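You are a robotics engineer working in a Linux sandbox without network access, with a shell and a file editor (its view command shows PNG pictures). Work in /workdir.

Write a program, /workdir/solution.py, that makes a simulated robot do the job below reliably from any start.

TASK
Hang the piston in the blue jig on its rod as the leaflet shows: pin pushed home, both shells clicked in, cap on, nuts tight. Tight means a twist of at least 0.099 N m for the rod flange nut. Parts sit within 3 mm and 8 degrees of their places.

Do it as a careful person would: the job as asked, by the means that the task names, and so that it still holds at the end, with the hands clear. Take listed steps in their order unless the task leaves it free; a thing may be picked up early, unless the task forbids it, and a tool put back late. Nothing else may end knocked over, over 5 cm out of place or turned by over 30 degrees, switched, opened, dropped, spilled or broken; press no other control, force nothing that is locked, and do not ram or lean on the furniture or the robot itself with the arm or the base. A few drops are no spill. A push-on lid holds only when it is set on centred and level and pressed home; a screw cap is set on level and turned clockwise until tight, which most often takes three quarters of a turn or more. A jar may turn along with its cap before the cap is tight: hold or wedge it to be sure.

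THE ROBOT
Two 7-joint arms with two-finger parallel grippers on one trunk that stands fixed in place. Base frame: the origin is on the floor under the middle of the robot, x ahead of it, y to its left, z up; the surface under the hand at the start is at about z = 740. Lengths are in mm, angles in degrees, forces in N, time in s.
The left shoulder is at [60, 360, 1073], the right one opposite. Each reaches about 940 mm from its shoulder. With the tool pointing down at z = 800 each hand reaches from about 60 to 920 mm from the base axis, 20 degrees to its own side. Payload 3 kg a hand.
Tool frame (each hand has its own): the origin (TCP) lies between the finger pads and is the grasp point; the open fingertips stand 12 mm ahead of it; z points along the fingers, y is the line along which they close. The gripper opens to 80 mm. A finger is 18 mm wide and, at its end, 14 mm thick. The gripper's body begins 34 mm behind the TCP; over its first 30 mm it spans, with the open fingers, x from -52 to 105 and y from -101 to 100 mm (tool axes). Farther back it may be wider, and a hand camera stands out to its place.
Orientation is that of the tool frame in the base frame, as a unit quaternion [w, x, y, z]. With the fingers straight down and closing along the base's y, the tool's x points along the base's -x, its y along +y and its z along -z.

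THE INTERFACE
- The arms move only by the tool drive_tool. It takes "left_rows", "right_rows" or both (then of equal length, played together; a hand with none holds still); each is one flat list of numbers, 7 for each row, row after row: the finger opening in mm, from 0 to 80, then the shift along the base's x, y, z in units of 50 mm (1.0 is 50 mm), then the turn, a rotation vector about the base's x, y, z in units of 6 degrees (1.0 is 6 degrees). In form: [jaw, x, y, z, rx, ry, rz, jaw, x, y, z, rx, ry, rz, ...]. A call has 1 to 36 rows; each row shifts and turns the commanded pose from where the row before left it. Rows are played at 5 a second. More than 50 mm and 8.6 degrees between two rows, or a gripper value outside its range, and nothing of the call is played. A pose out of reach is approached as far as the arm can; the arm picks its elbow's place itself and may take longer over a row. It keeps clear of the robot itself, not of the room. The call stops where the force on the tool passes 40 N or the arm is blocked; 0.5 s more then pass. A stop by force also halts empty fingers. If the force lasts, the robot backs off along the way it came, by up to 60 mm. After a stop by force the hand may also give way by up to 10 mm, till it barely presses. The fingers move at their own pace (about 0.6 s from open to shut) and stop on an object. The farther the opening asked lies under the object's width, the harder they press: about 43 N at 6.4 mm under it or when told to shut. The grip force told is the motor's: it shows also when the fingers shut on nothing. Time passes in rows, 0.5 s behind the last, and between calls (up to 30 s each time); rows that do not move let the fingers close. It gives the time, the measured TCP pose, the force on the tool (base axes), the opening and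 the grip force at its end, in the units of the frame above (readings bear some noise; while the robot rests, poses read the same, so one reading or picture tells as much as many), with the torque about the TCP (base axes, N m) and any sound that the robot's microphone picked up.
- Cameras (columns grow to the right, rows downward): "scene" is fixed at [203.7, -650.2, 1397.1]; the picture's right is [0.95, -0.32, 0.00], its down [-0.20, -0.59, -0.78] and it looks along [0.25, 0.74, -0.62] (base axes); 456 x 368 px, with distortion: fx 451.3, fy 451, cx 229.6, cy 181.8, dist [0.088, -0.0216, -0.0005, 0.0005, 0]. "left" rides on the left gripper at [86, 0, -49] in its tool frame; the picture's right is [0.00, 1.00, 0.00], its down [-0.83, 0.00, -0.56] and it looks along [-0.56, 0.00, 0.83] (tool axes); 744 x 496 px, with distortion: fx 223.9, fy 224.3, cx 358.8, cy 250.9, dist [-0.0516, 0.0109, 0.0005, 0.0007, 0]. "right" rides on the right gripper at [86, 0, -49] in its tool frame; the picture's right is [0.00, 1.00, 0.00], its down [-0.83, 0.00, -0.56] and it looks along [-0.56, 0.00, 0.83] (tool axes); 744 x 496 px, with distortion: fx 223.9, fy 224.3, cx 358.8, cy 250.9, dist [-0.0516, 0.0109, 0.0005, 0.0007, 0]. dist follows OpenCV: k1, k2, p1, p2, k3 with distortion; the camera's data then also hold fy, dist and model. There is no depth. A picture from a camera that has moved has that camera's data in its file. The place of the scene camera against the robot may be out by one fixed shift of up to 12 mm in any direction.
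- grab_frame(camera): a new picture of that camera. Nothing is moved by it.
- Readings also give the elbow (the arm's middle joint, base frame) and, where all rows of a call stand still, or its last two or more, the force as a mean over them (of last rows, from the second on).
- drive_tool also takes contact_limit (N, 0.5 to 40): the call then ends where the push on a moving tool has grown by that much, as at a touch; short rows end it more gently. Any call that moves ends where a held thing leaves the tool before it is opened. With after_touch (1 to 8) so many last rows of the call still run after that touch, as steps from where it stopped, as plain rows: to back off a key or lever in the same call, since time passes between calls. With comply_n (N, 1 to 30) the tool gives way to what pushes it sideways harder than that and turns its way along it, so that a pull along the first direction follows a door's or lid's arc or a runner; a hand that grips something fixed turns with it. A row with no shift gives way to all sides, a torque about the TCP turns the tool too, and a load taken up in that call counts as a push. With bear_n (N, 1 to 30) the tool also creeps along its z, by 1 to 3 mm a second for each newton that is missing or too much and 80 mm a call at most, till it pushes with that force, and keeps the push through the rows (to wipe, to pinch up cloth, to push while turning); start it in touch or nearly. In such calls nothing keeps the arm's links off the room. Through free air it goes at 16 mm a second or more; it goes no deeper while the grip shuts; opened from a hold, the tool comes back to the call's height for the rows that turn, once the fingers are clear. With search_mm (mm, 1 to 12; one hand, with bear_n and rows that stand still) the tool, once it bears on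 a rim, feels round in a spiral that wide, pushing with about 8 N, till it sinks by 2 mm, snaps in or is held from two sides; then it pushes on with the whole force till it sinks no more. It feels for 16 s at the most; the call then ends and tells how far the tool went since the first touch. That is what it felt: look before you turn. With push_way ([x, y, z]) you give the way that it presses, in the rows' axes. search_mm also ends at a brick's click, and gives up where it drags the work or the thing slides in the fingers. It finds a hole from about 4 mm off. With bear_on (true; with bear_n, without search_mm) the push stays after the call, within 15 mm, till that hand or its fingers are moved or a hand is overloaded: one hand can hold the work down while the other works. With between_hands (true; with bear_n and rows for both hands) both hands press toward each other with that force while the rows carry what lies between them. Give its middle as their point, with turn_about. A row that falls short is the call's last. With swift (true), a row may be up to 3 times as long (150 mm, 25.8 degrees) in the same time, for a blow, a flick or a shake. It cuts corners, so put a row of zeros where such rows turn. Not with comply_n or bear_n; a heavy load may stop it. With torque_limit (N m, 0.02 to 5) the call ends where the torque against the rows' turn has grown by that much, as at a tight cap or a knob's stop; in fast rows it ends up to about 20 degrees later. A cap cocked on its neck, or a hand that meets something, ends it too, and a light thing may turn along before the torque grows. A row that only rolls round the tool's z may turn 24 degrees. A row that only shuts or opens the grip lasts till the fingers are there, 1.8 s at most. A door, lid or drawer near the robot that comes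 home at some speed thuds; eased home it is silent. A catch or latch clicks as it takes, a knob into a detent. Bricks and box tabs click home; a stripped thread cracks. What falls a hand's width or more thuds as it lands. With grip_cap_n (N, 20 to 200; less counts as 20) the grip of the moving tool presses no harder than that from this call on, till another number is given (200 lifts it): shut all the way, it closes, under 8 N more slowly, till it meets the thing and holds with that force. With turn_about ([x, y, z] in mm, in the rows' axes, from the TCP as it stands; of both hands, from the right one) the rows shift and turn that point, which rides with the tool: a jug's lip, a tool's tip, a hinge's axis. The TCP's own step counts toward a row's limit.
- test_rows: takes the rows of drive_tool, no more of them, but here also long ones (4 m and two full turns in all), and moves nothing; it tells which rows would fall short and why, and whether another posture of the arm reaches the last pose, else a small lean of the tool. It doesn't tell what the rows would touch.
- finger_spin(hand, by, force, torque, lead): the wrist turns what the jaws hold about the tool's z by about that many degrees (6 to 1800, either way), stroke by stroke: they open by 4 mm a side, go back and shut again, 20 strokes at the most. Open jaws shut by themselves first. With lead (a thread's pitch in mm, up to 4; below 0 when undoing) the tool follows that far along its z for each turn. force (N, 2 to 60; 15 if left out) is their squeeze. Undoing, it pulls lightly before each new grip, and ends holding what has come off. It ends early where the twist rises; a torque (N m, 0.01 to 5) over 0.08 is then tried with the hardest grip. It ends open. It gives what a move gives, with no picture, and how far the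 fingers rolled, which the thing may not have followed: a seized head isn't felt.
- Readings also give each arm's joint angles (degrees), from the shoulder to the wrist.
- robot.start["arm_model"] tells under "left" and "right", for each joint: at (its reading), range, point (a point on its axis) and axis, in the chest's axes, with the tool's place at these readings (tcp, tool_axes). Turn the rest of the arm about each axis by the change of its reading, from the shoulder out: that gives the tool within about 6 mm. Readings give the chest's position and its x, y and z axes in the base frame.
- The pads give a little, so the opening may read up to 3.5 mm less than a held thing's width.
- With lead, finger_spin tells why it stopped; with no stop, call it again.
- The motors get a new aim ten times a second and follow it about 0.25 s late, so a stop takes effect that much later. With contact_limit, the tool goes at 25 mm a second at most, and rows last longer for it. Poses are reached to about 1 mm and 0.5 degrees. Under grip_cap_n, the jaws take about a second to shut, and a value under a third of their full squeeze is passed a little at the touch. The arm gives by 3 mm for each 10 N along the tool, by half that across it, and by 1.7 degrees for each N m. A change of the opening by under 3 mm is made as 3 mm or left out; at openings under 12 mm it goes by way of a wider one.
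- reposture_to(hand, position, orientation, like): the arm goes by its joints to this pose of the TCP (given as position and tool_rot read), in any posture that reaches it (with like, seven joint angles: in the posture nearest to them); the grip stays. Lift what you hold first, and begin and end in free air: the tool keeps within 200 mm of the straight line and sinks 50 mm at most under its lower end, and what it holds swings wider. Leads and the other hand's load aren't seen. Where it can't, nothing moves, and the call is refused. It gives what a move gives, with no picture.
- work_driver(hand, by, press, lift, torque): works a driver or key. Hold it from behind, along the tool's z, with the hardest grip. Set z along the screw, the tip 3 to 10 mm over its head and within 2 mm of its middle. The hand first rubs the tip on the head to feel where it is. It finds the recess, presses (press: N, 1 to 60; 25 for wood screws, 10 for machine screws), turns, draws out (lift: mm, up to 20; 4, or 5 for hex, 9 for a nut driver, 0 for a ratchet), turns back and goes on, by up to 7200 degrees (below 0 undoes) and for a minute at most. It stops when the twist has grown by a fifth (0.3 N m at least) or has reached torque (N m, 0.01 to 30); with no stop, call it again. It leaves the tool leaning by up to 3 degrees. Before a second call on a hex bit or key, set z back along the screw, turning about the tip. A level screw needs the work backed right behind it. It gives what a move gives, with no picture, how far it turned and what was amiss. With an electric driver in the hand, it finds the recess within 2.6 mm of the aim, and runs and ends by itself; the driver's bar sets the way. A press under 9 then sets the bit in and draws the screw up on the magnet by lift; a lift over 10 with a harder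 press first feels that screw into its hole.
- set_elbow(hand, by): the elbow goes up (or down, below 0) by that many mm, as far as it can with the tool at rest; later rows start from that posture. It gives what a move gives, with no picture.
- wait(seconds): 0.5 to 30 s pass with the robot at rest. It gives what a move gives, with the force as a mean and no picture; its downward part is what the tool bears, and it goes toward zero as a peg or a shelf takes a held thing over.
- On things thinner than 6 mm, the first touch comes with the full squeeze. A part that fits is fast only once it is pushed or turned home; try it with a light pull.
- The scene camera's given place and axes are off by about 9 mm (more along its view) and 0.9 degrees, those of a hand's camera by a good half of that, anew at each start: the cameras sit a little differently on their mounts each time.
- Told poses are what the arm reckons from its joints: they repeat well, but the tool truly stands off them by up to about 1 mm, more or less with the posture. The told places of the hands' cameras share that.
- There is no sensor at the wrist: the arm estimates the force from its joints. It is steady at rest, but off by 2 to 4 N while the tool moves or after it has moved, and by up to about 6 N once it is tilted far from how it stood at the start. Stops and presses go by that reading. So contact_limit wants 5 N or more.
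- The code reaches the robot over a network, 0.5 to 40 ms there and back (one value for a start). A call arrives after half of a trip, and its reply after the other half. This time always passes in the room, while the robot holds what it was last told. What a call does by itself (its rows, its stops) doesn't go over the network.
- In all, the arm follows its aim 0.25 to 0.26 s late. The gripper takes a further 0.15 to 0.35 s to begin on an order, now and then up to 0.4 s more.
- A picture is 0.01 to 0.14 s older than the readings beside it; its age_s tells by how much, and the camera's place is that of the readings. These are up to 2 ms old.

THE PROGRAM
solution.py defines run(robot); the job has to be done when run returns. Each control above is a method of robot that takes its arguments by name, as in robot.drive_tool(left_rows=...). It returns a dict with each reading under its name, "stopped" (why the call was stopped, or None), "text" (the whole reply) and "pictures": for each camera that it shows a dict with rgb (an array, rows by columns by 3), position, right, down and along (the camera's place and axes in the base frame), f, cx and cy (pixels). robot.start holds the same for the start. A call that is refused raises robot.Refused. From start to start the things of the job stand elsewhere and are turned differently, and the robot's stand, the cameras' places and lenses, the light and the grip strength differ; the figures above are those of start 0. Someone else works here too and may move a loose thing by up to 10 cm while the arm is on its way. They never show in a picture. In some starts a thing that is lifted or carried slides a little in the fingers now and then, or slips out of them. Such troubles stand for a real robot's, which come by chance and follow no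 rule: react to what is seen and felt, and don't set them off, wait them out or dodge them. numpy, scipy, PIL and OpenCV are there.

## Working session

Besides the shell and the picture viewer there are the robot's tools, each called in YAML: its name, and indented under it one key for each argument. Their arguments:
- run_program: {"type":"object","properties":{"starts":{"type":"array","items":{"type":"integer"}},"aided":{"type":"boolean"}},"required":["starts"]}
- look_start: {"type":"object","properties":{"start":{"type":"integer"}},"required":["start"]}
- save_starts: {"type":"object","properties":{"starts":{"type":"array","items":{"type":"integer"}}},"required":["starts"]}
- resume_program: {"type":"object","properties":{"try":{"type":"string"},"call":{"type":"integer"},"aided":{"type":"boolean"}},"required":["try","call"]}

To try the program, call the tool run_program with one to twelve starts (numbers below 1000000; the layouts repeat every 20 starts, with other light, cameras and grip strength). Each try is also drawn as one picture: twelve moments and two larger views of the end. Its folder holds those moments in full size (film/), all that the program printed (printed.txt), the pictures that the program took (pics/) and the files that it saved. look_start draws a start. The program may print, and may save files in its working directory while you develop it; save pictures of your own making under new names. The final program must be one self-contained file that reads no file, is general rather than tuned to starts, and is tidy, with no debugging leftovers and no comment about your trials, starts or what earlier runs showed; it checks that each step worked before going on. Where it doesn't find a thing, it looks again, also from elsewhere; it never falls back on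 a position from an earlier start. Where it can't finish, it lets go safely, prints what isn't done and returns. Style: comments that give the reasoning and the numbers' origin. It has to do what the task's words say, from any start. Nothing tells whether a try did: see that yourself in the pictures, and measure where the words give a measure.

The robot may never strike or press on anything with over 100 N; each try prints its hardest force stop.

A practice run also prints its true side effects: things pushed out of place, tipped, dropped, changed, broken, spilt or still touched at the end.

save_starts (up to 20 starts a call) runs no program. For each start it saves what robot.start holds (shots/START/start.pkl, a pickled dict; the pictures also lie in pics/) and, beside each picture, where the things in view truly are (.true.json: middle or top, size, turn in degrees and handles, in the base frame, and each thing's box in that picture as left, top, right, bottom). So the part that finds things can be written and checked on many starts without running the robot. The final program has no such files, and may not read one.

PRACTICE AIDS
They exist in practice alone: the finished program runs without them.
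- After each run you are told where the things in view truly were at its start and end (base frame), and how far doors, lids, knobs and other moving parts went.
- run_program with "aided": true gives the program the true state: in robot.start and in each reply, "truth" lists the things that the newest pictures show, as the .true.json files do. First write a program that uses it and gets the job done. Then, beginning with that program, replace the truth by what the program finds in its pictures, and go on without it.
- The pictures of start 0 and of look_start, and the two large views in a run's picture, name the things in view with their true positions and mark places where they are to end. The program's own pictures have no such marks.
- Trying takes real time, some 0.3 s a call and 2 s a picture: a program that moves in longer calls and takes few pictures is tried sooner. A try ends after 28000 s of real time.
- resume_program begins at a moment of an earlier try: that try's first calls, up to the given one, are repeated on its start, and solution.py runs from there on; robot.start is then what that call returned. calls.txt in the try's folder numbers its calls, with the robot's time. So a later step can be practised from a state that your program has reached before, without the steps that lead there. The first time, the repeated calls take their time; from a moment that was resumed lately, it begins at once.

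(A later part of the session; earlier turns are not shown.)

```bash
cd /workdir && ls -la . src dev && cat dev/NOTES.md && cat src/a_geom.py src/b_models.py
```

```text
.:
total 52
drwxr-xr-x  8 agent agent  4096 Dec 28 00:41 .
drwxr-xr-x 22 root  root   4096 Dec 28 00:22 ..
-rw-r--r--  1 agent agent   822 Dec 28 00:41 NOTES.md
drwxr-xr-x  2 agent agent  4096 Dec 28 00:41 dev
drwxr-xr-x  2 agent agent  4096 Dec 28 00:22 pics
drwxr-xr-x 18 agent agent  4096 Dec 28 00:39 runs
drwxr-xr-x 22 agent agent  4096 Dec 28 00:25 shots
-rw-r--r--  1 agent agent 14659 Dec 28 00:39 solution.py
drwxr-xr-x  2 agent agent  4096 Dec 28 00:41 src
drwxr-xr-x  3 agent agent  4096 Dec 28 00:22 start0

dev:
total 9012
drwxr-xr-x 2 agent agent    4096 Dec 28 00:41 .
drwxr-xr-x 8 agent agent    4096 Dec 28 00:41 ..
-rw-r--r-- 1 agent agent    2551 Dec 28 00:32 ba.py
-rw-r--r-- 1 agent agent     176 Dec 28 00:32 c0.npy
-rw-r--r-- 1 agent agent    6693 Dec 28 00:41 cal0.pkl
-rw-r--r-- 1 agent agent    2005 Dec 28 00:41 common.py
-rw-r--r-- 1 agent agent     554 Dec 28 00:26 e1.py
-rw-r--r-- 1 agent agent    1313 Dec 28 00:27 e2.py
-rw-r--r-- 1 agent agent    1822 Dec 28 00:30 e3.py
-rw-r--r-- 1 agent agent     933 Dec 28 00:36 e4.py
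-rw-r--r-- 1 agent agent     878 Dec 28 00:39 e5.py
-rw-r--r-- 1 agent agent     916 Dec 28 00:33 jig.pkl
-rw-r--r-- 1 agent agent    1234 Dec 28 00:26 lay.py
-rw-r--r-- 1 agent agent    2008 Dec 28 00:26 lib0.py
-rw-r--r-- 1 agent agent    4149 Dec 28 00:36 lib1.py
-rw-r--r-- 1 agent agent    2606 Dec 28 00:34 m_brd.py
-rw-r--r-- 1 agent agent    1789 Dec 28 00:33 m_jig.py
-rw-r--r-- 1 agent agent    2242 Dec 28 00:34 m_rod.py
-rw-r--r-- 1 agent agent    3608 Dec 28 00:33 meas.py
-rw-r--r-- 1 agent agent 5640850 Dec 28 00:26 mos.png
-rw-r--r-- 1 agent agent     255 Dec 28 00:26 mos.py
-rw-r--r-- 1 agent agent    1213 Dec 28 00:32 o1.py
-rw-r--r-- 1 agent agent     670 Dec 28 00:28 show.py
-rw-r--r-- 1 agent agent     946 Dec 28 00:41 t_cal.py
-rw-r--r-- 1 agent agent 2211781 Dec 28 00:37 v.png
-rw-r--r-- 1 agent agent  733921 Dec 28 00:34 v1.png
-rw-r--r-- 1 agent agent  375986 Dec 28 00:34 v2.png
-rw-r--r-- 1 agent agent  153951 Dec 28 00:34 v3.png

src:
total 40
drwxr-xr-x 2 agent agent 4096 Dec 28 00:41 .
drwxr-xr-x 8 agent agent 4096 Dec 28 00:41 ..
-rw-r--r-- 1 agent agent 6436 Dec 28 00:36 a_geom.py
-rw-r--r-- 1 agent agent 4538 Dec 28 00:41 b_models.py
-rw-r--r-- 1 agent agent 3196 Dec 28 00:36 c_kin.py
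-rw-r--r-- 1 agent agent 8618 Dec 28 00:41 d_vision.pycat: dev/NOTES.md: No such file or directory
```

```bash
cd /workdir && cat src/c_kin.py src/d_vision.py dev/common.py dev/lib1.py dev/t_cal.py dev/e5.py dev/e4.py
```

```text
# ---------------------------------------------------------------------------------------------
# Arm kinematics, from the arm model that the robot gives at the start
# ---------------------------------------------------------------------------------------------


class Chain:
    """Forward and inverse kinematics of one arm, for many postures at once."""

    def __init__(self, model, chest):
        self.at = np.array(model["at"], float)
        self.lo, self.hi = np.array(model["range"], float).T
        self.points = apply(chest, model["point"])
        self.axes = unit(np.array(model["axis"], float)) @ chest[:3, :3].T
        self.tool = chest @ pose(model["tcp"], squared(np.array(model["tool_axes"]).T))
        self.cross = np.cross(np.eye(3), self.axes[:, None])

    def forward(self, q):
        """Tool poses, and each joint's point and axis, for postures q (n x 7)."""
        a = np.radians(q - self.at)[:, :, None, None]
        turns = np.eye(3) + np.sin(a) * self.cross + (1 - np.cos(a)) * (self.cross @ self.cross)
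        R, p = np.tile(np.eye(3), (len(q), 1, 1)), np.zeros((len(q), 3))
        points, axes = np.empty((2, len(q), 7, 3))
        for j in range(7):
            points[:, j], axes[:, j] = R @ self.points[j] + p, R @ self.axes[j]
            R = R @ turns[:, j]
            p = points[:, j] - R @ self.points[j]
        T = np.tile(np.eye(4), (len(q), 1, 1))
        T[:, :3, :3], T[:, :3, 3] = R @ self.tool[:3, :3], R @ self.tool[:3, 3] + p
        return T, points, axes

    def strain(self, q):
        """How awkward postures are, and its slope: joints near their ends, a straight wrist."""
        u = (2 * q - self.lo - self.hi) / (self.hi - self.lo)
        straight = np.exp(-(q[:, 5] / 20) ** 2)
        cost = (u ** 8).sum(1) * 2 + 0.4 * (u[:, [0, 2, 4]] ** 2).sum(1) + straight
        slope = 16 * u ** 7
        slope[:, [0, 2, 4]] += 0.8 * u[:, [0, 2, 4]]
        slope *= 2 / (self.hi - self.lo)
        slope[:, 5] -= straight * q[:, 5] / 200
        return cost, slope

    def inverse(self, goals, q, rounds=45, ease=True):
        """Postures for the tool poses, from the seeds q, and which of them get there."""
        q = np.array(q, float)
        for k in range(rounds + 1):
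            T, points, axes = self.forward(q)
            spin = Rotation.from_matrix(goals[:, :3, :3] @ T[:, :3, :3].transpose(0, 2, 1))
            # 300 mm of shift weigh as much as one radian: about the length of a link.
            miss = np.c_[(goals[:, :3, 3] - T[:, :3, 3]) / 300, spin.as_rotvec()]
            if k == rounds:
                return q, norm(miss) < 0.004
            Jt = np.concatenate([np.cross(axes, T[:, None, :3, 3] - points) / 300, axes], 2)
            J = Jt.transpose(0, 2, 1)
            free = np.zeros_like(q)
            if ease and k < rounds - 6:
                free = np.clip(-25 * self.strain(q)[1], -0.15, 0.15)
            rest = miss[..., None] - J @ free[..., None]
            step = (Jt @ np.linalg.solve(J @ Jt + 0.002 * np.eye(6), rest))[..., 0] + free
            step /= np.maximum(1, np.abs(step).max(1, keepdims=True) / 0.4)
            q = np.clip(q + np.degrees(step), self.lo + 5, self.hi - 5)

# ---------------------------------------------------------------------------------------------
# Pictures, and fitting the solids' edges to them
# ---------------------------------------------------------------------------------------------


class View:
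    """One picture of a hand camera. The mount's error (shared, 4 x 4) is applied on use."""

    def __init__(self, picture, tool, opening, mount):
        axes = np.array([picture[k] for k in ("right", "down", "along")], float).T
        self.told = pose(picture["position"], squared(axes))
        self.tool, self.opening, self.mount = tool, opening, mount
        self.focal = np.array([picture["f"], picture.get("fy", picture["f"])])
        self.middle = np.array([picture["cx"], picture["cy"]])
        self.dist = np.array(picture.get("dist", np.zeros(5)), float)
        rgb = picture["rgb"].astype(np.float32)
        # A common brightness, so that one scale of edge strength serves every exposure.
        self.rgb = cv2.GaussianBlur(rgb * (125 / max(np.percentile(rgb, 75), 30)), (0, 0), 0.6)
        self.size = np.array(rgb.shape[1::-1])
        self.hand = hand_solid(opening)
        self.clear = None

    @property
    def camera(self):
        return self.told @ self.mount.T

    def pixels(self, X):
        """Where points in the camera's frame appear."""
        z = np.maximum(X[..., 2], 1e-3)
        x, y = np.clip(X[..., 0] / z, -3, 3), np.clip(X[..., 1] / z, -3, 3)
        k1, k2, p1, p2, k3 = self.dist
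        r = x * x + y * y
        g = 1 + r * (k1 + r * (k2 + r * k3))
        bent = np.stack([x * g + 2 * p1 * x * y + p2 * (r + 2 * x * x),
                         y * g + p1 * (r + 2 * y * y) + 2 * p2 * x * y], -1)
        return bent * self.focal + self.middle

    def project(self, P):
        return self.pixels(apply(inv(self.camera), P))

    def inside(self, uv, margin=5):
        return ((uv > margin) & (uv < self.size - 1 - margin)).all(-1)

    def sample(self, uv, image=None):
        uv = uv.astype(np.float32)
        return cv2.remap(self.rgb if image is None else image, uv[..., 0], uv[..., 1],
                         cv2.INTER_LINEAR, borderMode=cv2.BORDER_REPLICATE)

    def edge_near(self, uv, normal, reach):
        """Offset along the normal and strength of the likeliest edge within reach pixels."""
        at = np.arange(-reach - 1, reach + 1.01, 0.5)
        line = uv[:, None] + at[:, None] * normal[:, None]
        aside = (normal[:, ::-1] * (1, -1))[:, None]
        profile = sum(self.sample(line + k * aside) for k in (-1, 0, 1)) / 3
        slope = norm(profile[:, 2:] - profile[:, :-2])
        left, mid, right = slope[:, :-2], slope[:, 1:-1], slope[:, 2:]
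        merit = ((mid > left) & (mid >= right)) * np.sqrt(mid)
        merit = merit * np.exp(-(at[2:-2] / reach) ** 2)
        best = np.arange(len(uv)), merit.argmax(1)
        a, b, c = left[best], mid[best], right[best]
        offset = at[2:-2][best[1]] + 0.25 * (a - c) / np.minimum(a - 2 * b + c, -1e-6)
        return np.clip(offset, -reach, reach), b * (merit[best] > 0)


class Body:
    """A pose to be fitted, with a solid that shows it.

    The prior says how far it is expected from `home`: three shifts and three turns in the axes
    `frame` (a rotation, default the base's), about the point `pivot` of the solid. None fixes it.
    A held body's pose is in the frame of the tool of the view at hand.
    """

    def __init__(self, solid, T, prior=None, frame=np.eye(3), pivot=(0, 0, 0), held=False):
        self.solid, self.T, self.home, self.held = solid, T.copy(), T.copy(), held
        self.prior = None if prior is None else np.array(prior, float)
        self.frame, self.pivot = frame[:3, :3], np.array(pivot, float)
        self.score, self.seen, self.spread = 0.0, 0, np.zeros((6, 6))

    def placed(self, view):
        return view.tool @ self.T if self.held else self.T

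    def offset(self):
        moved = apply(self.T, self.pivot) - apply(self.home, self.pivot)
        turned = turn_of(self.T[:3, :3] @ self.home[:3, :3].T)
        return np.r_[moved @ self.frame, turned @ self.frame]

    def step(self, d):
        centre = apply(self.T, self.pivot)
        self.T = pose(centre + self.frame @ d[:3], turn(self.frame @ d[3:])) @ pose(-centre) @ self.T


def edge_points(body, view, others, spacing=1.6):
    """The body's edge points (and directions) in its own frame that this view should show."""
    T, eye = body.placed(view), view.camera[:3, 3]
    own_eye, solid = apply(inv(T), eye), body.solid
    step = spacing * norm(own_eye - solid.a.mean(0)) / view.focal[0]
    i, share = solid.outline(own_eye, step)
    P, along = solid.at(i, share), unit(solid.b[i] - solid.a[i])
    W = apply(T, P)
    keep = view.inside(view.project(W))
    # An edge that points at the eye is only a dot in the picture.
    keep &= np.abs((along * unit(own_eye - P)).sum(1)) < 0.96
    screens = [(b.solid, b.placed(view)) for b in others if b is not body]
    if solid.prisms:
        screens.append((view.hand, view.tool))
    for screen, at in screens:
        j = np.flatnonzero(keep)
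        back = inv(at)
        keep[j] = ~screen.hides(apply(back, W[j]), apply(back, eye))
    return P[keep], along[keep]


def match_edges(body, view, others, reach):
    """Edge points of the body with the picture's edges nearest to them."""
    P, along = edge_points(body, view, others)
    if len(P) < 3:
        return None
    T = body.placed(view)
    uv = view.project(apply(T, P))
    normal = unit(view.project(apply(T, P + 0.1 * along)) - uv)[:, ::-1] * (1, -1)
    offset, strength = view.edge_near(uv, normal, reach)
    # Grain gives slopes of about 2 a pixel; from 14 on an edge counts in full.
    return P, uv + normal * offset[:, None], normal, np.clip((strength - 2.5) / 11.5, 0, 1)


def fit(bodies, views, reaches=(5, 3, 2, 1.5), screens=(), mounts=()):
    """Move the bodies (and camera mounts) till their edges lie on the pictures' edges.

    Leaves in each body its score (the share of its edge found within a pixel), how many edge
    points were in view, and its covariance.
    """
    free = [b for b in (*bodies, *mounts) if b.prior is not None]
    slot = {id(b): slice(6 * k, 6 * k + 6) for k, b in enumerate(free)}
    everything = (*bodies, *screens)
    for reach in reaches:
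        matches = [(b, v, m) for b in bodies for v in views
                   for m in [match_edges(b, v, everything, reach)] if m]
        for _ in range(3):
            H, g = np.zeros((6 * len(free),) * 2), np.zeros(6 * len(free))
            for b in bodies:
                b.score, b.seen = 0.0, 0
            for b, v, (P, uv, normal, weight) in matches:
                T, camera = b.placed(v), v.camera
                W = apply(T, P)
                X = apply(inv(camera), W)
                now = v.pixels(X)
                miss = ((now - uv) * normal).sum(1)
                slope = np.stack([((v.pixels(X + d) - now) * normal).sum(1)
                                  for d in np.eye(3) * 0.05], 1) / 0.05
                b.score += float((weight * np.exp(-(miss / 0.9) ** 2)).sum())
                b.seen += len(P)
                J = np.zeros((len(P), len(g)))
                world = slope @ camera[:3, :3].T
                if id(b) in slot:
                    axes = v.tool[:3, :3] @ b.frame if b.held else b.frame
                    lever = np.radians(np.cross(W - apply(T, b.pivot), world))
                    J[:, slot[id(b)]] = np.c_[world @ axes, lever @ axes]
                if id(v.mount) in slot:
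                    axes = v.mount.T[:3, :3].T
                    lever = np.radians(np.cross(X, slope))
                    J[:, slot[id(v.mount)]] = -np.c_[slope @ axes, lever @ axes]
                # Neighbouring points err together, so each counts as if good to a pixel only.
                w = weight / (1 + (miss / (0.3 * reach)) ** 2)
                H += (J.T * w) @ J
                g += J.T @ (w * miss)
            for b in free:
                s = slot[id(b)]
                H[s, s] += np.diag(b.prior ** -2)
                g[s] += b.offset() / b.prior ** 2
            spread = np.linalg.inv(H)
            for b in free:
                s = slot[id(b)]
                b.step(-(spread @ g)[s])
                b.spread = spread[s, s]
    for b in bodies:
        b.score /= max(b.seen, 1)
    return bodies[0]


class Lines(Solid):
    """Bare edges that hide nothing."""

    def __init__(self, ends):
        self.prisms = ()
        self.a, self.b = np.array(ends, float).transpose(1, 0, 2)
        self.n1 = self.n2 = np.zeros_like(self.a)
import sys,pickle,glob,json,time,os
G={}
def build(*extra):
    fs=sorted(glob.glob('/workdir/src/*.py'))
    return ''.join(open(f).read() for f in fs)
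for f in sorted(glob.glob('/workdir/src/*.py')): exec(compile(open(f).read(),f,'exec'),globals())
np.set_printoptions(suppress=True,precision=2,linewidth=170)
def newmount(): return Body(None,np.eye(4),[6,6,6,.7,.7,.7])
def loadview(d,n,mounts):
    p=pickle.load(open(f'{d}/{n}.pkl','rb')); h=p['hand']; q=p['poses'][h+'_tool_rot']
    v=View(p,pose(p['poses'][h+'_position'],Rotation.from_quat([*q[1:],q[0]]).as_matrix()),p['poses'][h+'_width'],mounts[h]); v.n=n; v.raw=p['rgb']; return v
def truth(s):
    T={}
    for c in ['scene','right','left']:
        for t in json.load(open(f'/workdir/shots/{s%20}/pics/000_{c}.true.json'))['things']: T.setdefault((t['name'],tuple(t['centre'])),t)
    return list(T.values())
def draw(items,cols=3,size=(500,400),out='/workdir/dev/v.png',gain=1.3,maxs=7):
    # items: (view, bodies[, title])
    ims=[]
    for it in items:
        v,bs=it[:2]
        uvs=[v.project(apply(b.placed(v),edge_points(b,v,bs,2.0)[0])) for b in bs]
        uv=np.vstack([u for u in uvs]+[np.zeros((0,2))])
        if len(uv)==0: uv=np.array([[0,0],v.size])
        c=(uv.max(0)+uv.min(0))/2; s=min(maxs,(np.array(size)/((uv.max(0)-uv.min(0))*1.15+10)).min())
        M=np.array([[-s,0,size[0]/2+s*c[0]],[0,-s,size[1]/2+s*c[1]]])
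        im=cv2.warpAffine(np.clip(v.rgb[:,:,::-1]*gain,0,255).astype(np.uint8),M,size,flags=cv2.INTER_CUBIC)
        for u,col in zip(uvs,[(0,255,0),(0,0,255),(255,255,0),(255,0,255),(0,255,255)]*5):
            for q in u@M[:,:2].T+M[:,2]: cv2.rectangle(im,(int(round(q[0])),int(round(q[1]))),(int(round(q[0]))+(s>3),int(round(q[1]))+(s>3)),col,-1)
        cv2.putText(im,str(it[2]) if len(it)>2 else getattr(v,'n',''),(4,14),0,0.5,(0,255,255)); ims.append(im)
    while len(ims)%cols: ims.append(ims[0]*0)
    cv2.imwrite(out,np.vstack([np.hstack(ims[i:i+cols]) for i in range(0,len(ims),cols)]))

import pickle
DOWN=ry(180)
def flat(rows): return [float(x) for r in rows for x in r]
class Bot:
    def __init__(s,robot):
        s.r=robot; s.last=robot.start; s.jaw={h:robot.start[h+'_width'] for h in('left','right')}
        st=robot.start if 'arm_model' in robot.start else None
        s.ch={h:Chain(ARM[h],shift(0,0,1073)) for h in('left','right')}
    def T(s,h):
        q=s.last[h+'_tool_rot']; return pose(s.last[h+'_position'],Rotation.from_quat([*q[1:],q[0]]).as_matrix())
    def q(s,h): return np.array(s.last[h+'_joint angles'])
    def say(s,h,tag,G=None):
        T=s.T(h); ex={k:v for k,v in s.last.items() if not k.startswith(('left','right','chest','text','pictures','stopped','truth','time'))}
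        print(tag,h[0],np.round(T[:3,3],1).tolist(),'' if G is None else 'err %s %.1f'%((T[:3,3]-G[:3,3]).round(1).tolist(),gap(T,G)[1]),'F',s.last[h+'_wrist_force'],'M',s.last[h+'_ft_torque'],'w',s.last[h+'_width'],s.last[h+'_grasp_force'],'J',s.q(h).round().astype(int).tolist(),'t',s.last['time'],s.last['stopped'] or '',ex or '')
    def move(s,h,G,jaw=None,step=30,tn=8,tag='mv',hold=0,**kw):
        T=s.T(h)
        if jaw is not None: s.jaw[h]=jaw
        d=G[:3,3]-T[:3,3]; w=turn_of(G@inv(T)); n=max(1,int(np.ceil(max(norm(d)/step,norm(w)/tn))))
        rows=[[s.jaw[h],*(d/n/50),*(w/n/6)]]*n+[[s.jaw[h],0,0,0,0,0,0]]*hold
        for i in range(0,len(rows),36):
            s.last=s.r.drive_tool(**{h+'_rows':flat(rows[i:i+36])},**kw)
            if s.last['stopped']: break
        s.say(h,tag,G); return s.last
    def by(s,h,d,**kw): return s.move(h,shift(*d)@s.T(h),**kw)
    def grip(s,h,jaw,n=1,**kw):
        s.jaw[h]=jaw; s.last=s.r.drive_tool(**{h+'_rows':[jaw,0,0,0,0,0,0]*n},**kw); s.say(h,'grip'); return s.last
    def ik(s,h,G):
        c=s.ch[h]; seeds=np.array([[a,10,b,120,e,50,f] for a,b in((0,0),(40,-30),(-20,40)) for e in(-70,0,70) for f in(-130,-45,50)],float)
        q,ok=c.inverse(np.tile(G,(len(seeds),1,1)),seeds); k=np.where(ok,c.strain(q)[0]+0.002*np.abs(q-s.q(h)).sum(1),99)
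        return q[k.argmin()],k.min()
    def go(s,h,G,tag='go'):
        q,k=s.ik(h,G); r=Rotation.from_matrix(G[:3,:3]).as_quat()
        s.last=s.r.reposture_to(hand=h,position=G[:3,3].tolist(),orientation=[r[3],*r[:3]],like=q.tolist()); s.say(h,tag+' '+str(q.round().astype(int).tolist())+' %.2f'%k,G)
    def snap(s,name,h):
        p=s.r.grab_frame(camera=h)['pictures'][h]
        p['poses']={k:s.last[k] for k in s.last if k.endswith(('position','tool_rot','width'))}; p['hand']=h
        pickle.dump(p,open(name+'.pkl','wb'))
def viewpose(t,R,d): return pose(np.array(t,float)-R[:3,:3]@(np.array([86,0,-49])+d*np.array([-0.5635,0,0.8261])),R)
JIG=shift(500.5,0,784)
ARM={'left': {'at': [7.12, -14.75, 8.48, 138.85, 2.6, 55.73, 13.84], 'range': [[-164.0, 164.0], [-99.0, 99.0], [-164.0, 164.0], [6.0, 174.0], [-164.0, 164.0], [-33.0, 179.0], [-209.0, 119.0]], 'point': [[60.0, 360.0, 0.0], [60.0, 360.0, 0.0], [-19.8, 370.0, 305.6], [57.0, 348.1, 326.4], [409.3, 257.4, 178.5], [409.3, 257.4, 178.5], [494.8, 236.3, 71.5]], 'axis': [[0.0, 0.0, -1.0], [0.1239, 0.9923, 0.0], [0.2527, -0.0315, -0.967], [0.264, 0.9638, 0.0375], [-0.8027, 0.198, 0.5625], [0.2394, 0.9709, 0.0], [-0.0006, 0.0002, 1.0]], 'slides': [False, False, False, False, False, False, False], 'tcp': [494.9, 236.3, -28.5], 'tool_axes': [[-1.0, 0.0001, -0.0006], [0.0001, 1.0, -0.0002], [0.0006, -0.0002, -1.0]]}, 'right': {'at': [13.81, 12.11, 4.13, 111.53, -1.03, 56.37, 18.41], 'range': [[-164.0, 164.0], [-99.0, 99.0], [-164.0, 164.0], [6.0, 174.0], [-164.0, 164.0], [-33.0, 179.0], [-209.0, 119.0]], 'point': [[60.0, -360.0, 0.0], [60.0, -360.0, 0.0], [124.4, -344.2, 309.0], [201.1, -319.2, 291.7], [548.3, -205.1, 147.8], [548.3, -205.1, 147.8], [631.8, -177.3, 40.9]], 'axis': [[0.0, 0.0, 1.0], [-0.2387, 0.9711, 0.0],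 [0.2038, 0.0501, 0.9777], [-0.3064, 0.9518, 0.0151], [0.7902, 0.2632, -0.5535], [-0.3159, 0.9488, 0.0002], [0.0002, 0.0003, -1.0]], 'slides': [False, False, False, False, False, False, False], 'tcp': [631.9, -177.3, -59.1], 'tool_axes': [[-1.0, -0.0001, -0.0002], [-0.0001, 1.0, 0.0003], [0.0002, 0.0003, -1.0]]}}
from common import *
out={}
for s in (0,1,2,3,4,5,7,8,11,12):
    d=f'runs/006_start{s}'; M={h:newmount() for h in('left','right')}
    P=[t for t in truth(s) if t['name']=='new piston'][0]['centre']
    for h in M:
        vs=[loadview(d,h[0]+str(i),M) for i in range(5)]
        t=time.time()
        jig=Body(JIG,shift(P[0],P[1],740),[10,10,3,.1,.1,1]); pis=Body(PISTON,shift(P[0],P[1],784),[10,10,3,.1,.1,2])
        fit([jig],vs,(14,10,7,5),screens=[pis],mounts=[M[h]])
        pis=Body(PISTON,jig.T@shift(0,0,44),[3,3,3,.1,.1,2])
        fit([jig,pis],vs,(3,2,1.5),mounts=[M[h]])
        rel=np.array([np.r_[(inv(v.tool)@v.told)[:3,3]] for v in vs])
        print(s,h[0],M[h].offset(),'sd',np.sqrt(np.diag(M[h].spread))[:4],'jig',jig.offset()[[0,1,2,5]],'pis',pis.offset()[[0,1,2,5]],'%.2f %.2f %.1fs'%(jig.score,pis.score,time.time()-t),rel.std(0).max().round(2))
        out[s,h]=(M[h].T,jig.T)
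pickle.dump(out,open('dev/cal0.pkl','wb'))
def campose(p,yaw,tilt):
    R=rz(yaw)@ry(tilt)@DOWN
    return pose(np.array(p,float)-R[:3,:3]@[86,0,-49],R)
def run(robot):
    b=Bot(robot)
    b.ch={h:Chain(robot.start['arm_model'][h],shift(0,0,1073)) for h in('left','right')}
    P=[t for t in robot.start['truth'] if t['name']=='new piston'][0]['centre']; x,y=P[:2]
    park={'left':shift(380,380,1080)@DOWN,'right':shift(380,-380,1080)@DOWN}
    b.move('right',park['right'],step=45)
    b.move('left',campose([520,80,1170],0,20),step=45); b.snap('first','left')
    for h,s in(('left',1),('right',-1)):
        o=0 if s>0 else -60
        for n,(dx,dy,z,yaw,tilt) in enumerate([(-110,50,1020,0,20),(-110,200,1020,0,20),(20,210,1020,-60,20),(20,70,1030,-110,25),(-20,110,1020,-30,0)]):
            b.move(h,campose([x+dx,y+s*dy+o,z],s*yaw,tilt),step=45); b.snap(f'{h[0]}{n}',h)
        if s>0: b.move(h,park[h],step=45)
def run(robot):
    b=Bot(robot)
    ROD=shift(344.7,146.9,751)@rz(23.85)@ry(90)
    e=32
    G=shift(0,0,57)@ry(90+e)     # tool in the rod's frame
    print(ROD@G, JIG@G)
    b.go('right',shift(450,-300,1000)@DOWN)
    P=ROD@G@shift(0,0,-5)
    b.move('left',shift(0,0,150)@P,jaw=45)
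    b.move('left',shift(0,0,30)@P)
    b.snap('a0','left')
    b.move('left',P,contact_limit=8)
    b.grip('left',0)
    b.snap('a1','left')
    b.by('left',(0,0,60))
    b.snap('a2','left')
    b.move('left',shift(-50,100,220)@P)
    Q=JIG@G@shift(0,0,-5)
    b.go('left',shift(-80,0,100)@Q)
    b.snap('a3','left')
    b.move('left',shift(-60,0,50)@Q)
    b.move('left',shift(0,0,45)@Q)
    b.snap('a4','left')
    b.move('left',shift(0,0,45)@Q)
    b.move('left',shift(0,0,-5)@Q,contact_limit=10,step=4)
    b.snap('a5','left')
    b.grip('left',40)
    b.snap('a6','left')
    b.move('left',b.T('left')@shift(0,0,-50))
    b.snap('a7','left')
```

```bash
cd /workdir; cat src/a_geom.py src/b_models.py; cat dev/show.py; ls runs; cat shots/0/pics/000_right.true.json | head -c 3000
```

```text
import cv2
import numpy as np
from scipy import ndimage
from scipy.spatial.transform import Rotation

# ---------------------------------------------------------------------------------------------
# Poses: 4 x 4 matrices, mm and degrees
# ---------------------------------------------------------------------------------------------


def turn(vector):
    return Rotation.from_rotvec(np.radians(np.asarray(vector, float))).as_matrix()


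def turn_of(R):
    return np.degrees(Rotation.from_matrix(R[:3, :3]).as_rotvec())


def pose(p=(0, 0, 0), R=np.eye(3)):
    T = np.eye(4)
    T[:3, :3], T[:3, 3] = R[:3, :3], p
    return T


def shift(x, y, z):
    return pose((x, y, z))


def rx(a):
    return pose(R=turn((a, 0, 0)))


def ry(a):
    return pose(R=turn((0, a, 0)))


def rz(a):
    return pose(R=turn((0, 0, a)))


def nudge(v):
    """The pose for a shift v[:3] and a rotation vector v[3:]."""
    return pose(v[:3], turn(v[3:6]))


def squared(M):
    """The rotation nearest to a matrix of rounded axes."""
    u, _, v = np.linalg.svd(np.asarray(M, float))
    return u @ v


def inv(T):
    return pose(-T[:3, :3].T @ T[:3, 3], T[:3, :3].T)


def apply(T, P):
    return np.asarray(P, float) @ T[:3, :3].T + T[:3, 3]


def norm(v):
    return np.linalg.norm(v, axis=-1)


def unit(v):
    return np.asarray(v, float) / np.maximum(norm(v), 1e-9)[..., None]


def angle(u, v):
    return float(np.degrees(np.arccos(np.clip(unit(u) @ unit(v), -1, 1))))


def gap(A, B):
    """Distance and angle between two poses."""
    return float(norm(A[:3, 3] - B[:3, 3])), float(norm(turn_of(inv(A) @ B)))


# ---------------------------------------------------------------------------------------------
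# Solids: unions of prisms, with their edges and an exact test of what they hide
# ---------------------------------------------------------------------------------------------


def arc(r, a0, a1, n, centre=(0, 0)):
    a = np.radians(np.linspace(a0, a1, n))
    return np.c_[r * np.cos(a), r * np.sin(a)] + centre


def circle(r, centre=(0, 0), n=24):
    return arc(r, 0, 360, n + 1, centre)[:-1]


def rect(u0, u1, v0, v1):
    return np.array([[u0, v0], [u1, v0], [u1, v1], [u0, v1]], float)


def mirrored(half):
    """A closed outline from its half at u >= 0."""
    half = np.asarray(half, float)
    other = half[::-1] * (-1, 1)
    return np.vstack([half, other[np.abs(other[:, 0]) > 1e-6]])


class Prism:
    """Closed 2-D loops (an outline, then holes) drawn along one axis from lo to hi.

    The loops' coordinates are (y, z) along x, (x, z) along y and (x, y) along z. A prism that
    is not drawn only hides what lies behind it.
    """

    def __init__(self, axis, lo, hi, *loops, drawn=True):
        self.axis, self.lo, self.hi, self.drawn = axis, lo, hi, drawn
        self.plane = [i for i in range(3) if i != axis]
        self.a = np.vstack(loops).astype(float)
        self.b = np.vstack([np.roll(loop, -1, 0) for loop in loops]).astype(float)
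        self.before = np.vstack([np.roll(loop, 1, 0) for loop in loops]).astype(float)

    def lift(self, flat, level):
        P = np.empty((len(flat), 3))
        P[:, self.plane], P[:, self.axis] = flat, level
        return P

    def edges(self):
        """Ends of all edges, and the normals of the two faces at a smooth one (else zeros)."""
        n1, n2 = (unit(d[:, ::-1] * (1, -1)) for d in (self.a - self.before, self.b - self.a))
        smooth = ((n1 * n2).sum(1) > np.cos(np.radians(24)))[:, None]
        none = np.zeros((2 * len(self.a), 3))
        lo, hi = self.lift(self.a, self.lo), self.lift(self.a, self.hi)
        return (np.vstack([lo, hi, lo]),
                np.vstack([self.lift(self.b, self.lo), self.lift(self.b, self.hi), hi]),
                np.vstack([none, self.lift(n1 * smooth, 0)]),
                np.vstack([none, self.lift(n2 * smooth, 0)]))

    def contains(self, flat):
        a, b = self.a, self.b
        u, v = flat[:, :1], flat[:, 1:]
        spans = (a[:, 1] > v) != (b[:, 1] > v)
        at = a[:, 0] + (v - a[:, 1]) * (b[:, 0] - a[:, 0]) / (b[:, 1] - a[:, 1] + 1e-12)
        return (spans & (at > u)).sum(1) % 2 == 1

    def blocks(self, P, eye):
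        """Which of the straight lines from the points P to the eye pass through the prism."""
        d = eye - P
        d = np.where(np.abs(d) < 1e-9, 1e-9, d)
        box = [self.lift(self.a.min(0)[None], self.lo), self.lift(self.a.max(0)[None], self.hi)]
        ta, tb = (box[0] - P) / d, (box[1] - P) / d
        t0 = np.maximum(np.minimum(ta, tb).max(1) - 1e-6, 0)
        t1 = np.minimum(np.maximum(ta, tb).min(1) + 1e-6, 1)
        out = t0 < t1
        i = np.flatnonzero(out)
        if len(i):
            s = (P[i] + d[i] * t0[i, None])[:, self.plane]
            r = (d[i] * (t1 - t0)[i, None])[:, self.plane]
            e, w = self.b - self.a, self.a - s[:, None]
            det = r[:, :1] * e[:, 1] - r[:, 1:] * e[:, 0] + 1e-15
            on_ray = (w[..., 0] * e[:, 1] - w[..., 1] * e[:, 0]) / det
            on_edge = (w[..., 0] * r[:, 1:] - w[..., 1] * r[:, :1]) / det
            crosses = (on_ray > 0) & (on_ray < 1) & (on_edge >= 0) & (on_edge <= 1)
            out[i] = crosses.any(1) | self.contains(s)
        return out


class Solid:
    def __init__(self, *prisms):
        self.prisms = prisms
        parts = [p.edges() for p in prisms if p.drawn] or [[np.zeros((0, 3))] * 4]
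        self.a, self.b, self.n1, self.n2 = (np.vstack(x) for x in zip(*parts))

    def hides(self, P, eye):
        """P and the eye in the solid's own frame; a point on its surface does not hide itself."""
        P = P + 0.5 * unit(eye - P)
        out = np.zeros(len(P), bool)
        for prism in self.prisms:
            i = np.flatnonzero(~out)
            out[i] = prism.blocks(P[i], eye)
        return out

    def outline(self, eye, step):
        """Points about step apart on the edges seen from the eye: (edge index, share along it)."""
        view = eye - self.a
        shown = (self.n1 * view).sum(1) * (self.n2 * view).sum(1) <= 0
        length = norm(self.b - self.a) * shown
        ends = np.cumsum(length)
        s = np.arange(step / 2, ends[-1], step)
        i = np.searchsorted(ends, s)
        share = 1 - (ends[i] - s) / length[i]
        free = ~self.hides(self.at(i, share), eye)
        return i[free], share[free]

    def at(self, i, share):
        return self.a[i] + (self.b[i] - self.a[i]) * share[:, None]

# ---------------------------------------------------------------------------------------------
# The things of the job. Sizes in mm, measured in close pictures from several sides.
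# In each part's frame x runs along its bore and z points up as it is fitted.
# ---------------------------------------------------------------------------------------------

BORE_HEIGHT = 44.0      # the piston's pin bore over the bench
ROD_LENGTH = 112.0      # small end to big end, centre to centre
SADDLE = 22.5           # radius of the big end's bore, and of the shells' backs
LINING = 20.4           # a shell's inner radius
STUD_Y, STUD_LENGTH = 30.0, 38.5
CAP_HEIGHT, NUT_HEIGHT, PIN_LENGTH = 28.0, 12.0, 56.0
BOSS_FACE = 30.0        # from the piston's axis to the outer faces of its bosses


def jig_solid():
    """Origin on the bench under the piston's axis."""
    post = np.array([[39.7, 10], [49, 10], [49, 151.8], [43, 151.8], [39.7, 147.7]])
    return Solid(Prism(2, 1.5, 10, rect(-55.1, 55.1, -65.1, 65.1)),
                 Prism(0, -8, 8, post), Prism(0, -8, 8, post * (-1, 1)),
                 Prism(2, 10, 18, circle(38.3, n=20), drawn=False))


def piston_solid():
    """Crown down; origin in the middle of the pin bore."""
    boss = np.vstack([arc(14.3, 0, 180, 11), [[-16, -16], [16, -16]]]), circle(9.2, n=20)
    skirt = np.vstack([arc(36, 44.3, 135.7, 9), arc(32.3, 135.7, 44.3, 9)])
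    webs = [Prism(2, -16, 14, rect(x - 1.5, x + 1.5, y - 6, y + 6), drawn=False)
            for x in (-23.5, 23.5) for y in (-20, 20)]
    return Solid(Prism(0, 12, BOSS_FACE, *boss), Prism(0, -BOSS_FACE, -12, *boss),
                 Prism(2, -16, 22, skirt), Prism(2, -16, 22, -skirt),
                 Prism(2, -32, -15, circle(36, n=20), drawn=False), *webs)


def rod_solid():
    """Origin in the small end."""
    top = ROD_LENGTH
    fork = mirrored(np.vstack([arc(SADDLE, -90, 0, 7, (0, top)), [
        [38.5, top], [38.5, top - 20], [21.3, top - 26.7], [11.3, top - 42]]]))
    flange = np.array([[11.3, top - 42], [8.1, 11], [5.6, 12.3], [8.8, top - 42]])
    web = mirrored([[10, top - 42], [7, 11.5]])
    studs = [Prism(2, top, top + STUD_LENGTH - 1, circle(3.8, (0, y), 16))
             for y in (-STUD_Y, STUD_Y)]
    return Solid(Prism(0, -11, 11, fork), Prism(0, -10.7, 10.7, circle(13.5), circle(9.3)),
                 Prism(0, -7, 7, flange), Prism(0, -7, 7, flange * (-1, 1)),
                 Prism(0, -2, 2, web, drawn=False), *studs)


def cap_solid():
    """Origin in the middle of its joint face."""
    side = mirrored(np.vstack([arc(SADDLE, 90, 0, 7), [[38.5, 0], [38.5, CAP_HEIGHT]]]))
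    holes = [Prism(2, z - 0.01, z + 0.01, circle(4.7, (0, y), 16))
             for y in (-STUD_Y, STUD_Y) for z in (0, CAP_HEIGHT)]
    return Solid(Prism(0, -11, 11, side), *holes)


def shell_solid():
    """Origin on its axis, hollow side up."""
    return Solid(Prism(0, -9, 9, np.vstack([arc(SADDLE - 0.1, -179, -1, 13),
                                            arc(LINING, -1, -179, 13)])))


def board_solid():
    """Origin on the bench under its middle; two V cradles for the shells at its -y end."""
    wedge = np.array([[4, 8], [26, 8], [26, 22]])
    return Solid(Prism(2, 0.5, 8, rect(-40, 40, -75, 75)),
                 *[Prism(0, x - 5, x + 5, wedge * (s, 1) + (CRADLE_Y, 0))
                   for x in (-CRADLE_X, CRADLE_X) for s in (-1, 1)])


CRADLE_X, CRADLE_Y = 22.0, -35.0
CRADLE_Z = 32.1         # a shell's axis when its back touches both wedges
JIG, PISTON, ROD, CAP = jig_solid(), piston_solid(), rod_solid(), cap_solid()
SHELL, BOARD = shell_solid(), board_solid()
PIN = Solid(Prism(0, -27.7, 27.7, circle(8.9), circle(5.3)))
# Origin in the middle of the flange's face; the flats that face y are 13 mm apart.
NUT = Solid(Prism(2, 1.5, NUT_HEIGHT, circle(7.4, n=6), circle(3.7, n=16)),
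            Prism(2, 0, 1.5, circle(7.6, n=16), circle(3.7, n=16)))


def finger_outline(opening):
    """One finger's outline in the tool's (y, z)."""
    return np.array([[0, 12.2], [13.6, 12.2], [14.4, -6], [25.5, -22], [25.5, -34],
                     [9.5, -34], [9.5, -21], [17, -21], [7.5, -6], [0, -6]]) + (opening / 2, 0)


def hand_solid(opening, grown=0.0):
    """The fingers and the gripper's body in the tool frame, as things that hide others."""
    finger = finger_outline(opening)
    return Solid(*[Prism(0, -9.3 - grown, 9.3 + grown, finger * (s, 1), drawn=False)
                   for s in (-1, 1)],
                 Prism(2, -100, -33, rect(-25, 25, -104, 104), drawn=False))
import sys,pickle,cv2,numpy as np
# usage: show.py dir scale x0,x1,y0,y1 cols names...
d=sys.argv[1]; sc=float(sys.argv[2]); x0,x1,y0,y1=map(int,sys.argv[3].split(',')); cols=int(sys.argv[4])
ims=[]
for n in sys.argv[5:]:
    if n.endswith('.png'): im=cv2.imread(f'{d}/{n}')
    else: im=pickle.load(open(f'{d}/{n}.pkl','rb'))['rgb'][:,:,::-1]
    im=cv2.resize(np.ascontiguousarray(im[y0:y1,x0:x1][::-1,::-1]),None,fx=sc,fy=sc,interpolation=cv2.INTER_CUBIC)
    cv2.putText(im,n,(4,16),0,0.5,(0,255,255),1); ims.append(im)
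while len(ims)%cols: ims.append(ims[0]*0)
cv2.imwrite('/workdir/dev/v.png',np.vstack([np.hstack(ims[i:i+cols]) for i in range(0,len(ims),cols)]))
002_start0
003_start0
004_start0
005_start0
006_start0
006_start1
006_start11
006_start12
006_start2
006_start3
006_start4
006_start5
006_start6
006_start7
006_start8
006_start9
{"time_s": 0.0, "things": [{"name": "short connecting rod", "centre": [406.0, 174.0, 751.0], "size": [22.0, 77.0, 164.0], "yaw": -149.0, "tilt": 90, "foot_top_z": [740.0, 762.0], "box": [662, -24, 769, 58]}, {"name": "short wrist pin", "centre": [614.0, -113.0, 757.0], "size": [18.0, 18.0, 56.0], "yaw": -96.0, "tilt": 90, "foot_top_z": [748.0, 766.0], "box": [396, 141, 418, 185]}, {"name": "rod cap", "centre": [593.0, 78.0, 754.0], "size": [22.0, 77.0, 28.0], "yaw": -42.0, "tilt": 0, "foot_top_z": [740.0, 768.0], "box": [519, 120, 572, 178]}, {"name": "copper bearing shell", "centre": [570.0, -300.0, 749.0], "size": [18.0, 45.0, 22.0], "yaw": 143.0, "tilt": 90, "foot_top_z": [740.0, 758.0], "box": [242, 113, 279, 149]}, {"name": "silver bearing shell", "centre": [342.0, 44.0, 749.0], "size": [18.0, 45.0, 22.0], "yaw": 119.0, "tilt": 90, "foot_top_z": [740.0, 758.0]}, {"name": "rod flange nut", "centre": [326.0, -141.0, 746.0], "size": [13.0, 15.0, 12.0], "yaw": -169.0, "tilt": 0, "foot_top_z": [740.0, 752.0]}, {"name": "rod flange nut", "centre": [453.0, -159.0, 746.0], "size": [13.0, 15.0, 12.0], "yaw": -152.0, "tilt": 0, "foot_top_z": [740.0, 752.0], "box": [371, -9, 387, 14]}, {"name": "shell board", "centre": [610.0, -153.0, 751.0], "size": [80.0, 150.0, 22.0], "yaw": 174.0, "tilt": 0, "foot_top_z": [740.0, 762.0], "box": [322, 120, 438, 193]}, {"name": "leaflet", "centre": [798.0, 22.0, 873.0], "size": [420.0, 193.0, 265.0], "yaw": -82.0, "tilt": 0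, "foot_top_z": [740.0, 1005.0], "box": [347, 203, 756, 443]}, {"name": "new piston", "centre": [500.0, 0.0, 779.0], "size": [72.0, 72.0, 54.0], "yaw": -180.0, "tilt": 0, "foot_top_z": [752.0, 806.0], "box": [485, 9, 594, 102]}, {"name": "scrap tray", "centre": [530.0, -430.0, 755.0], "size": [120.0, 110.0, 30.0], "yaw": -90.0, "tilt": 0, "foot_top_z": [740.0, 770.0], "box": [50, 23, 222, 147]}]}
```

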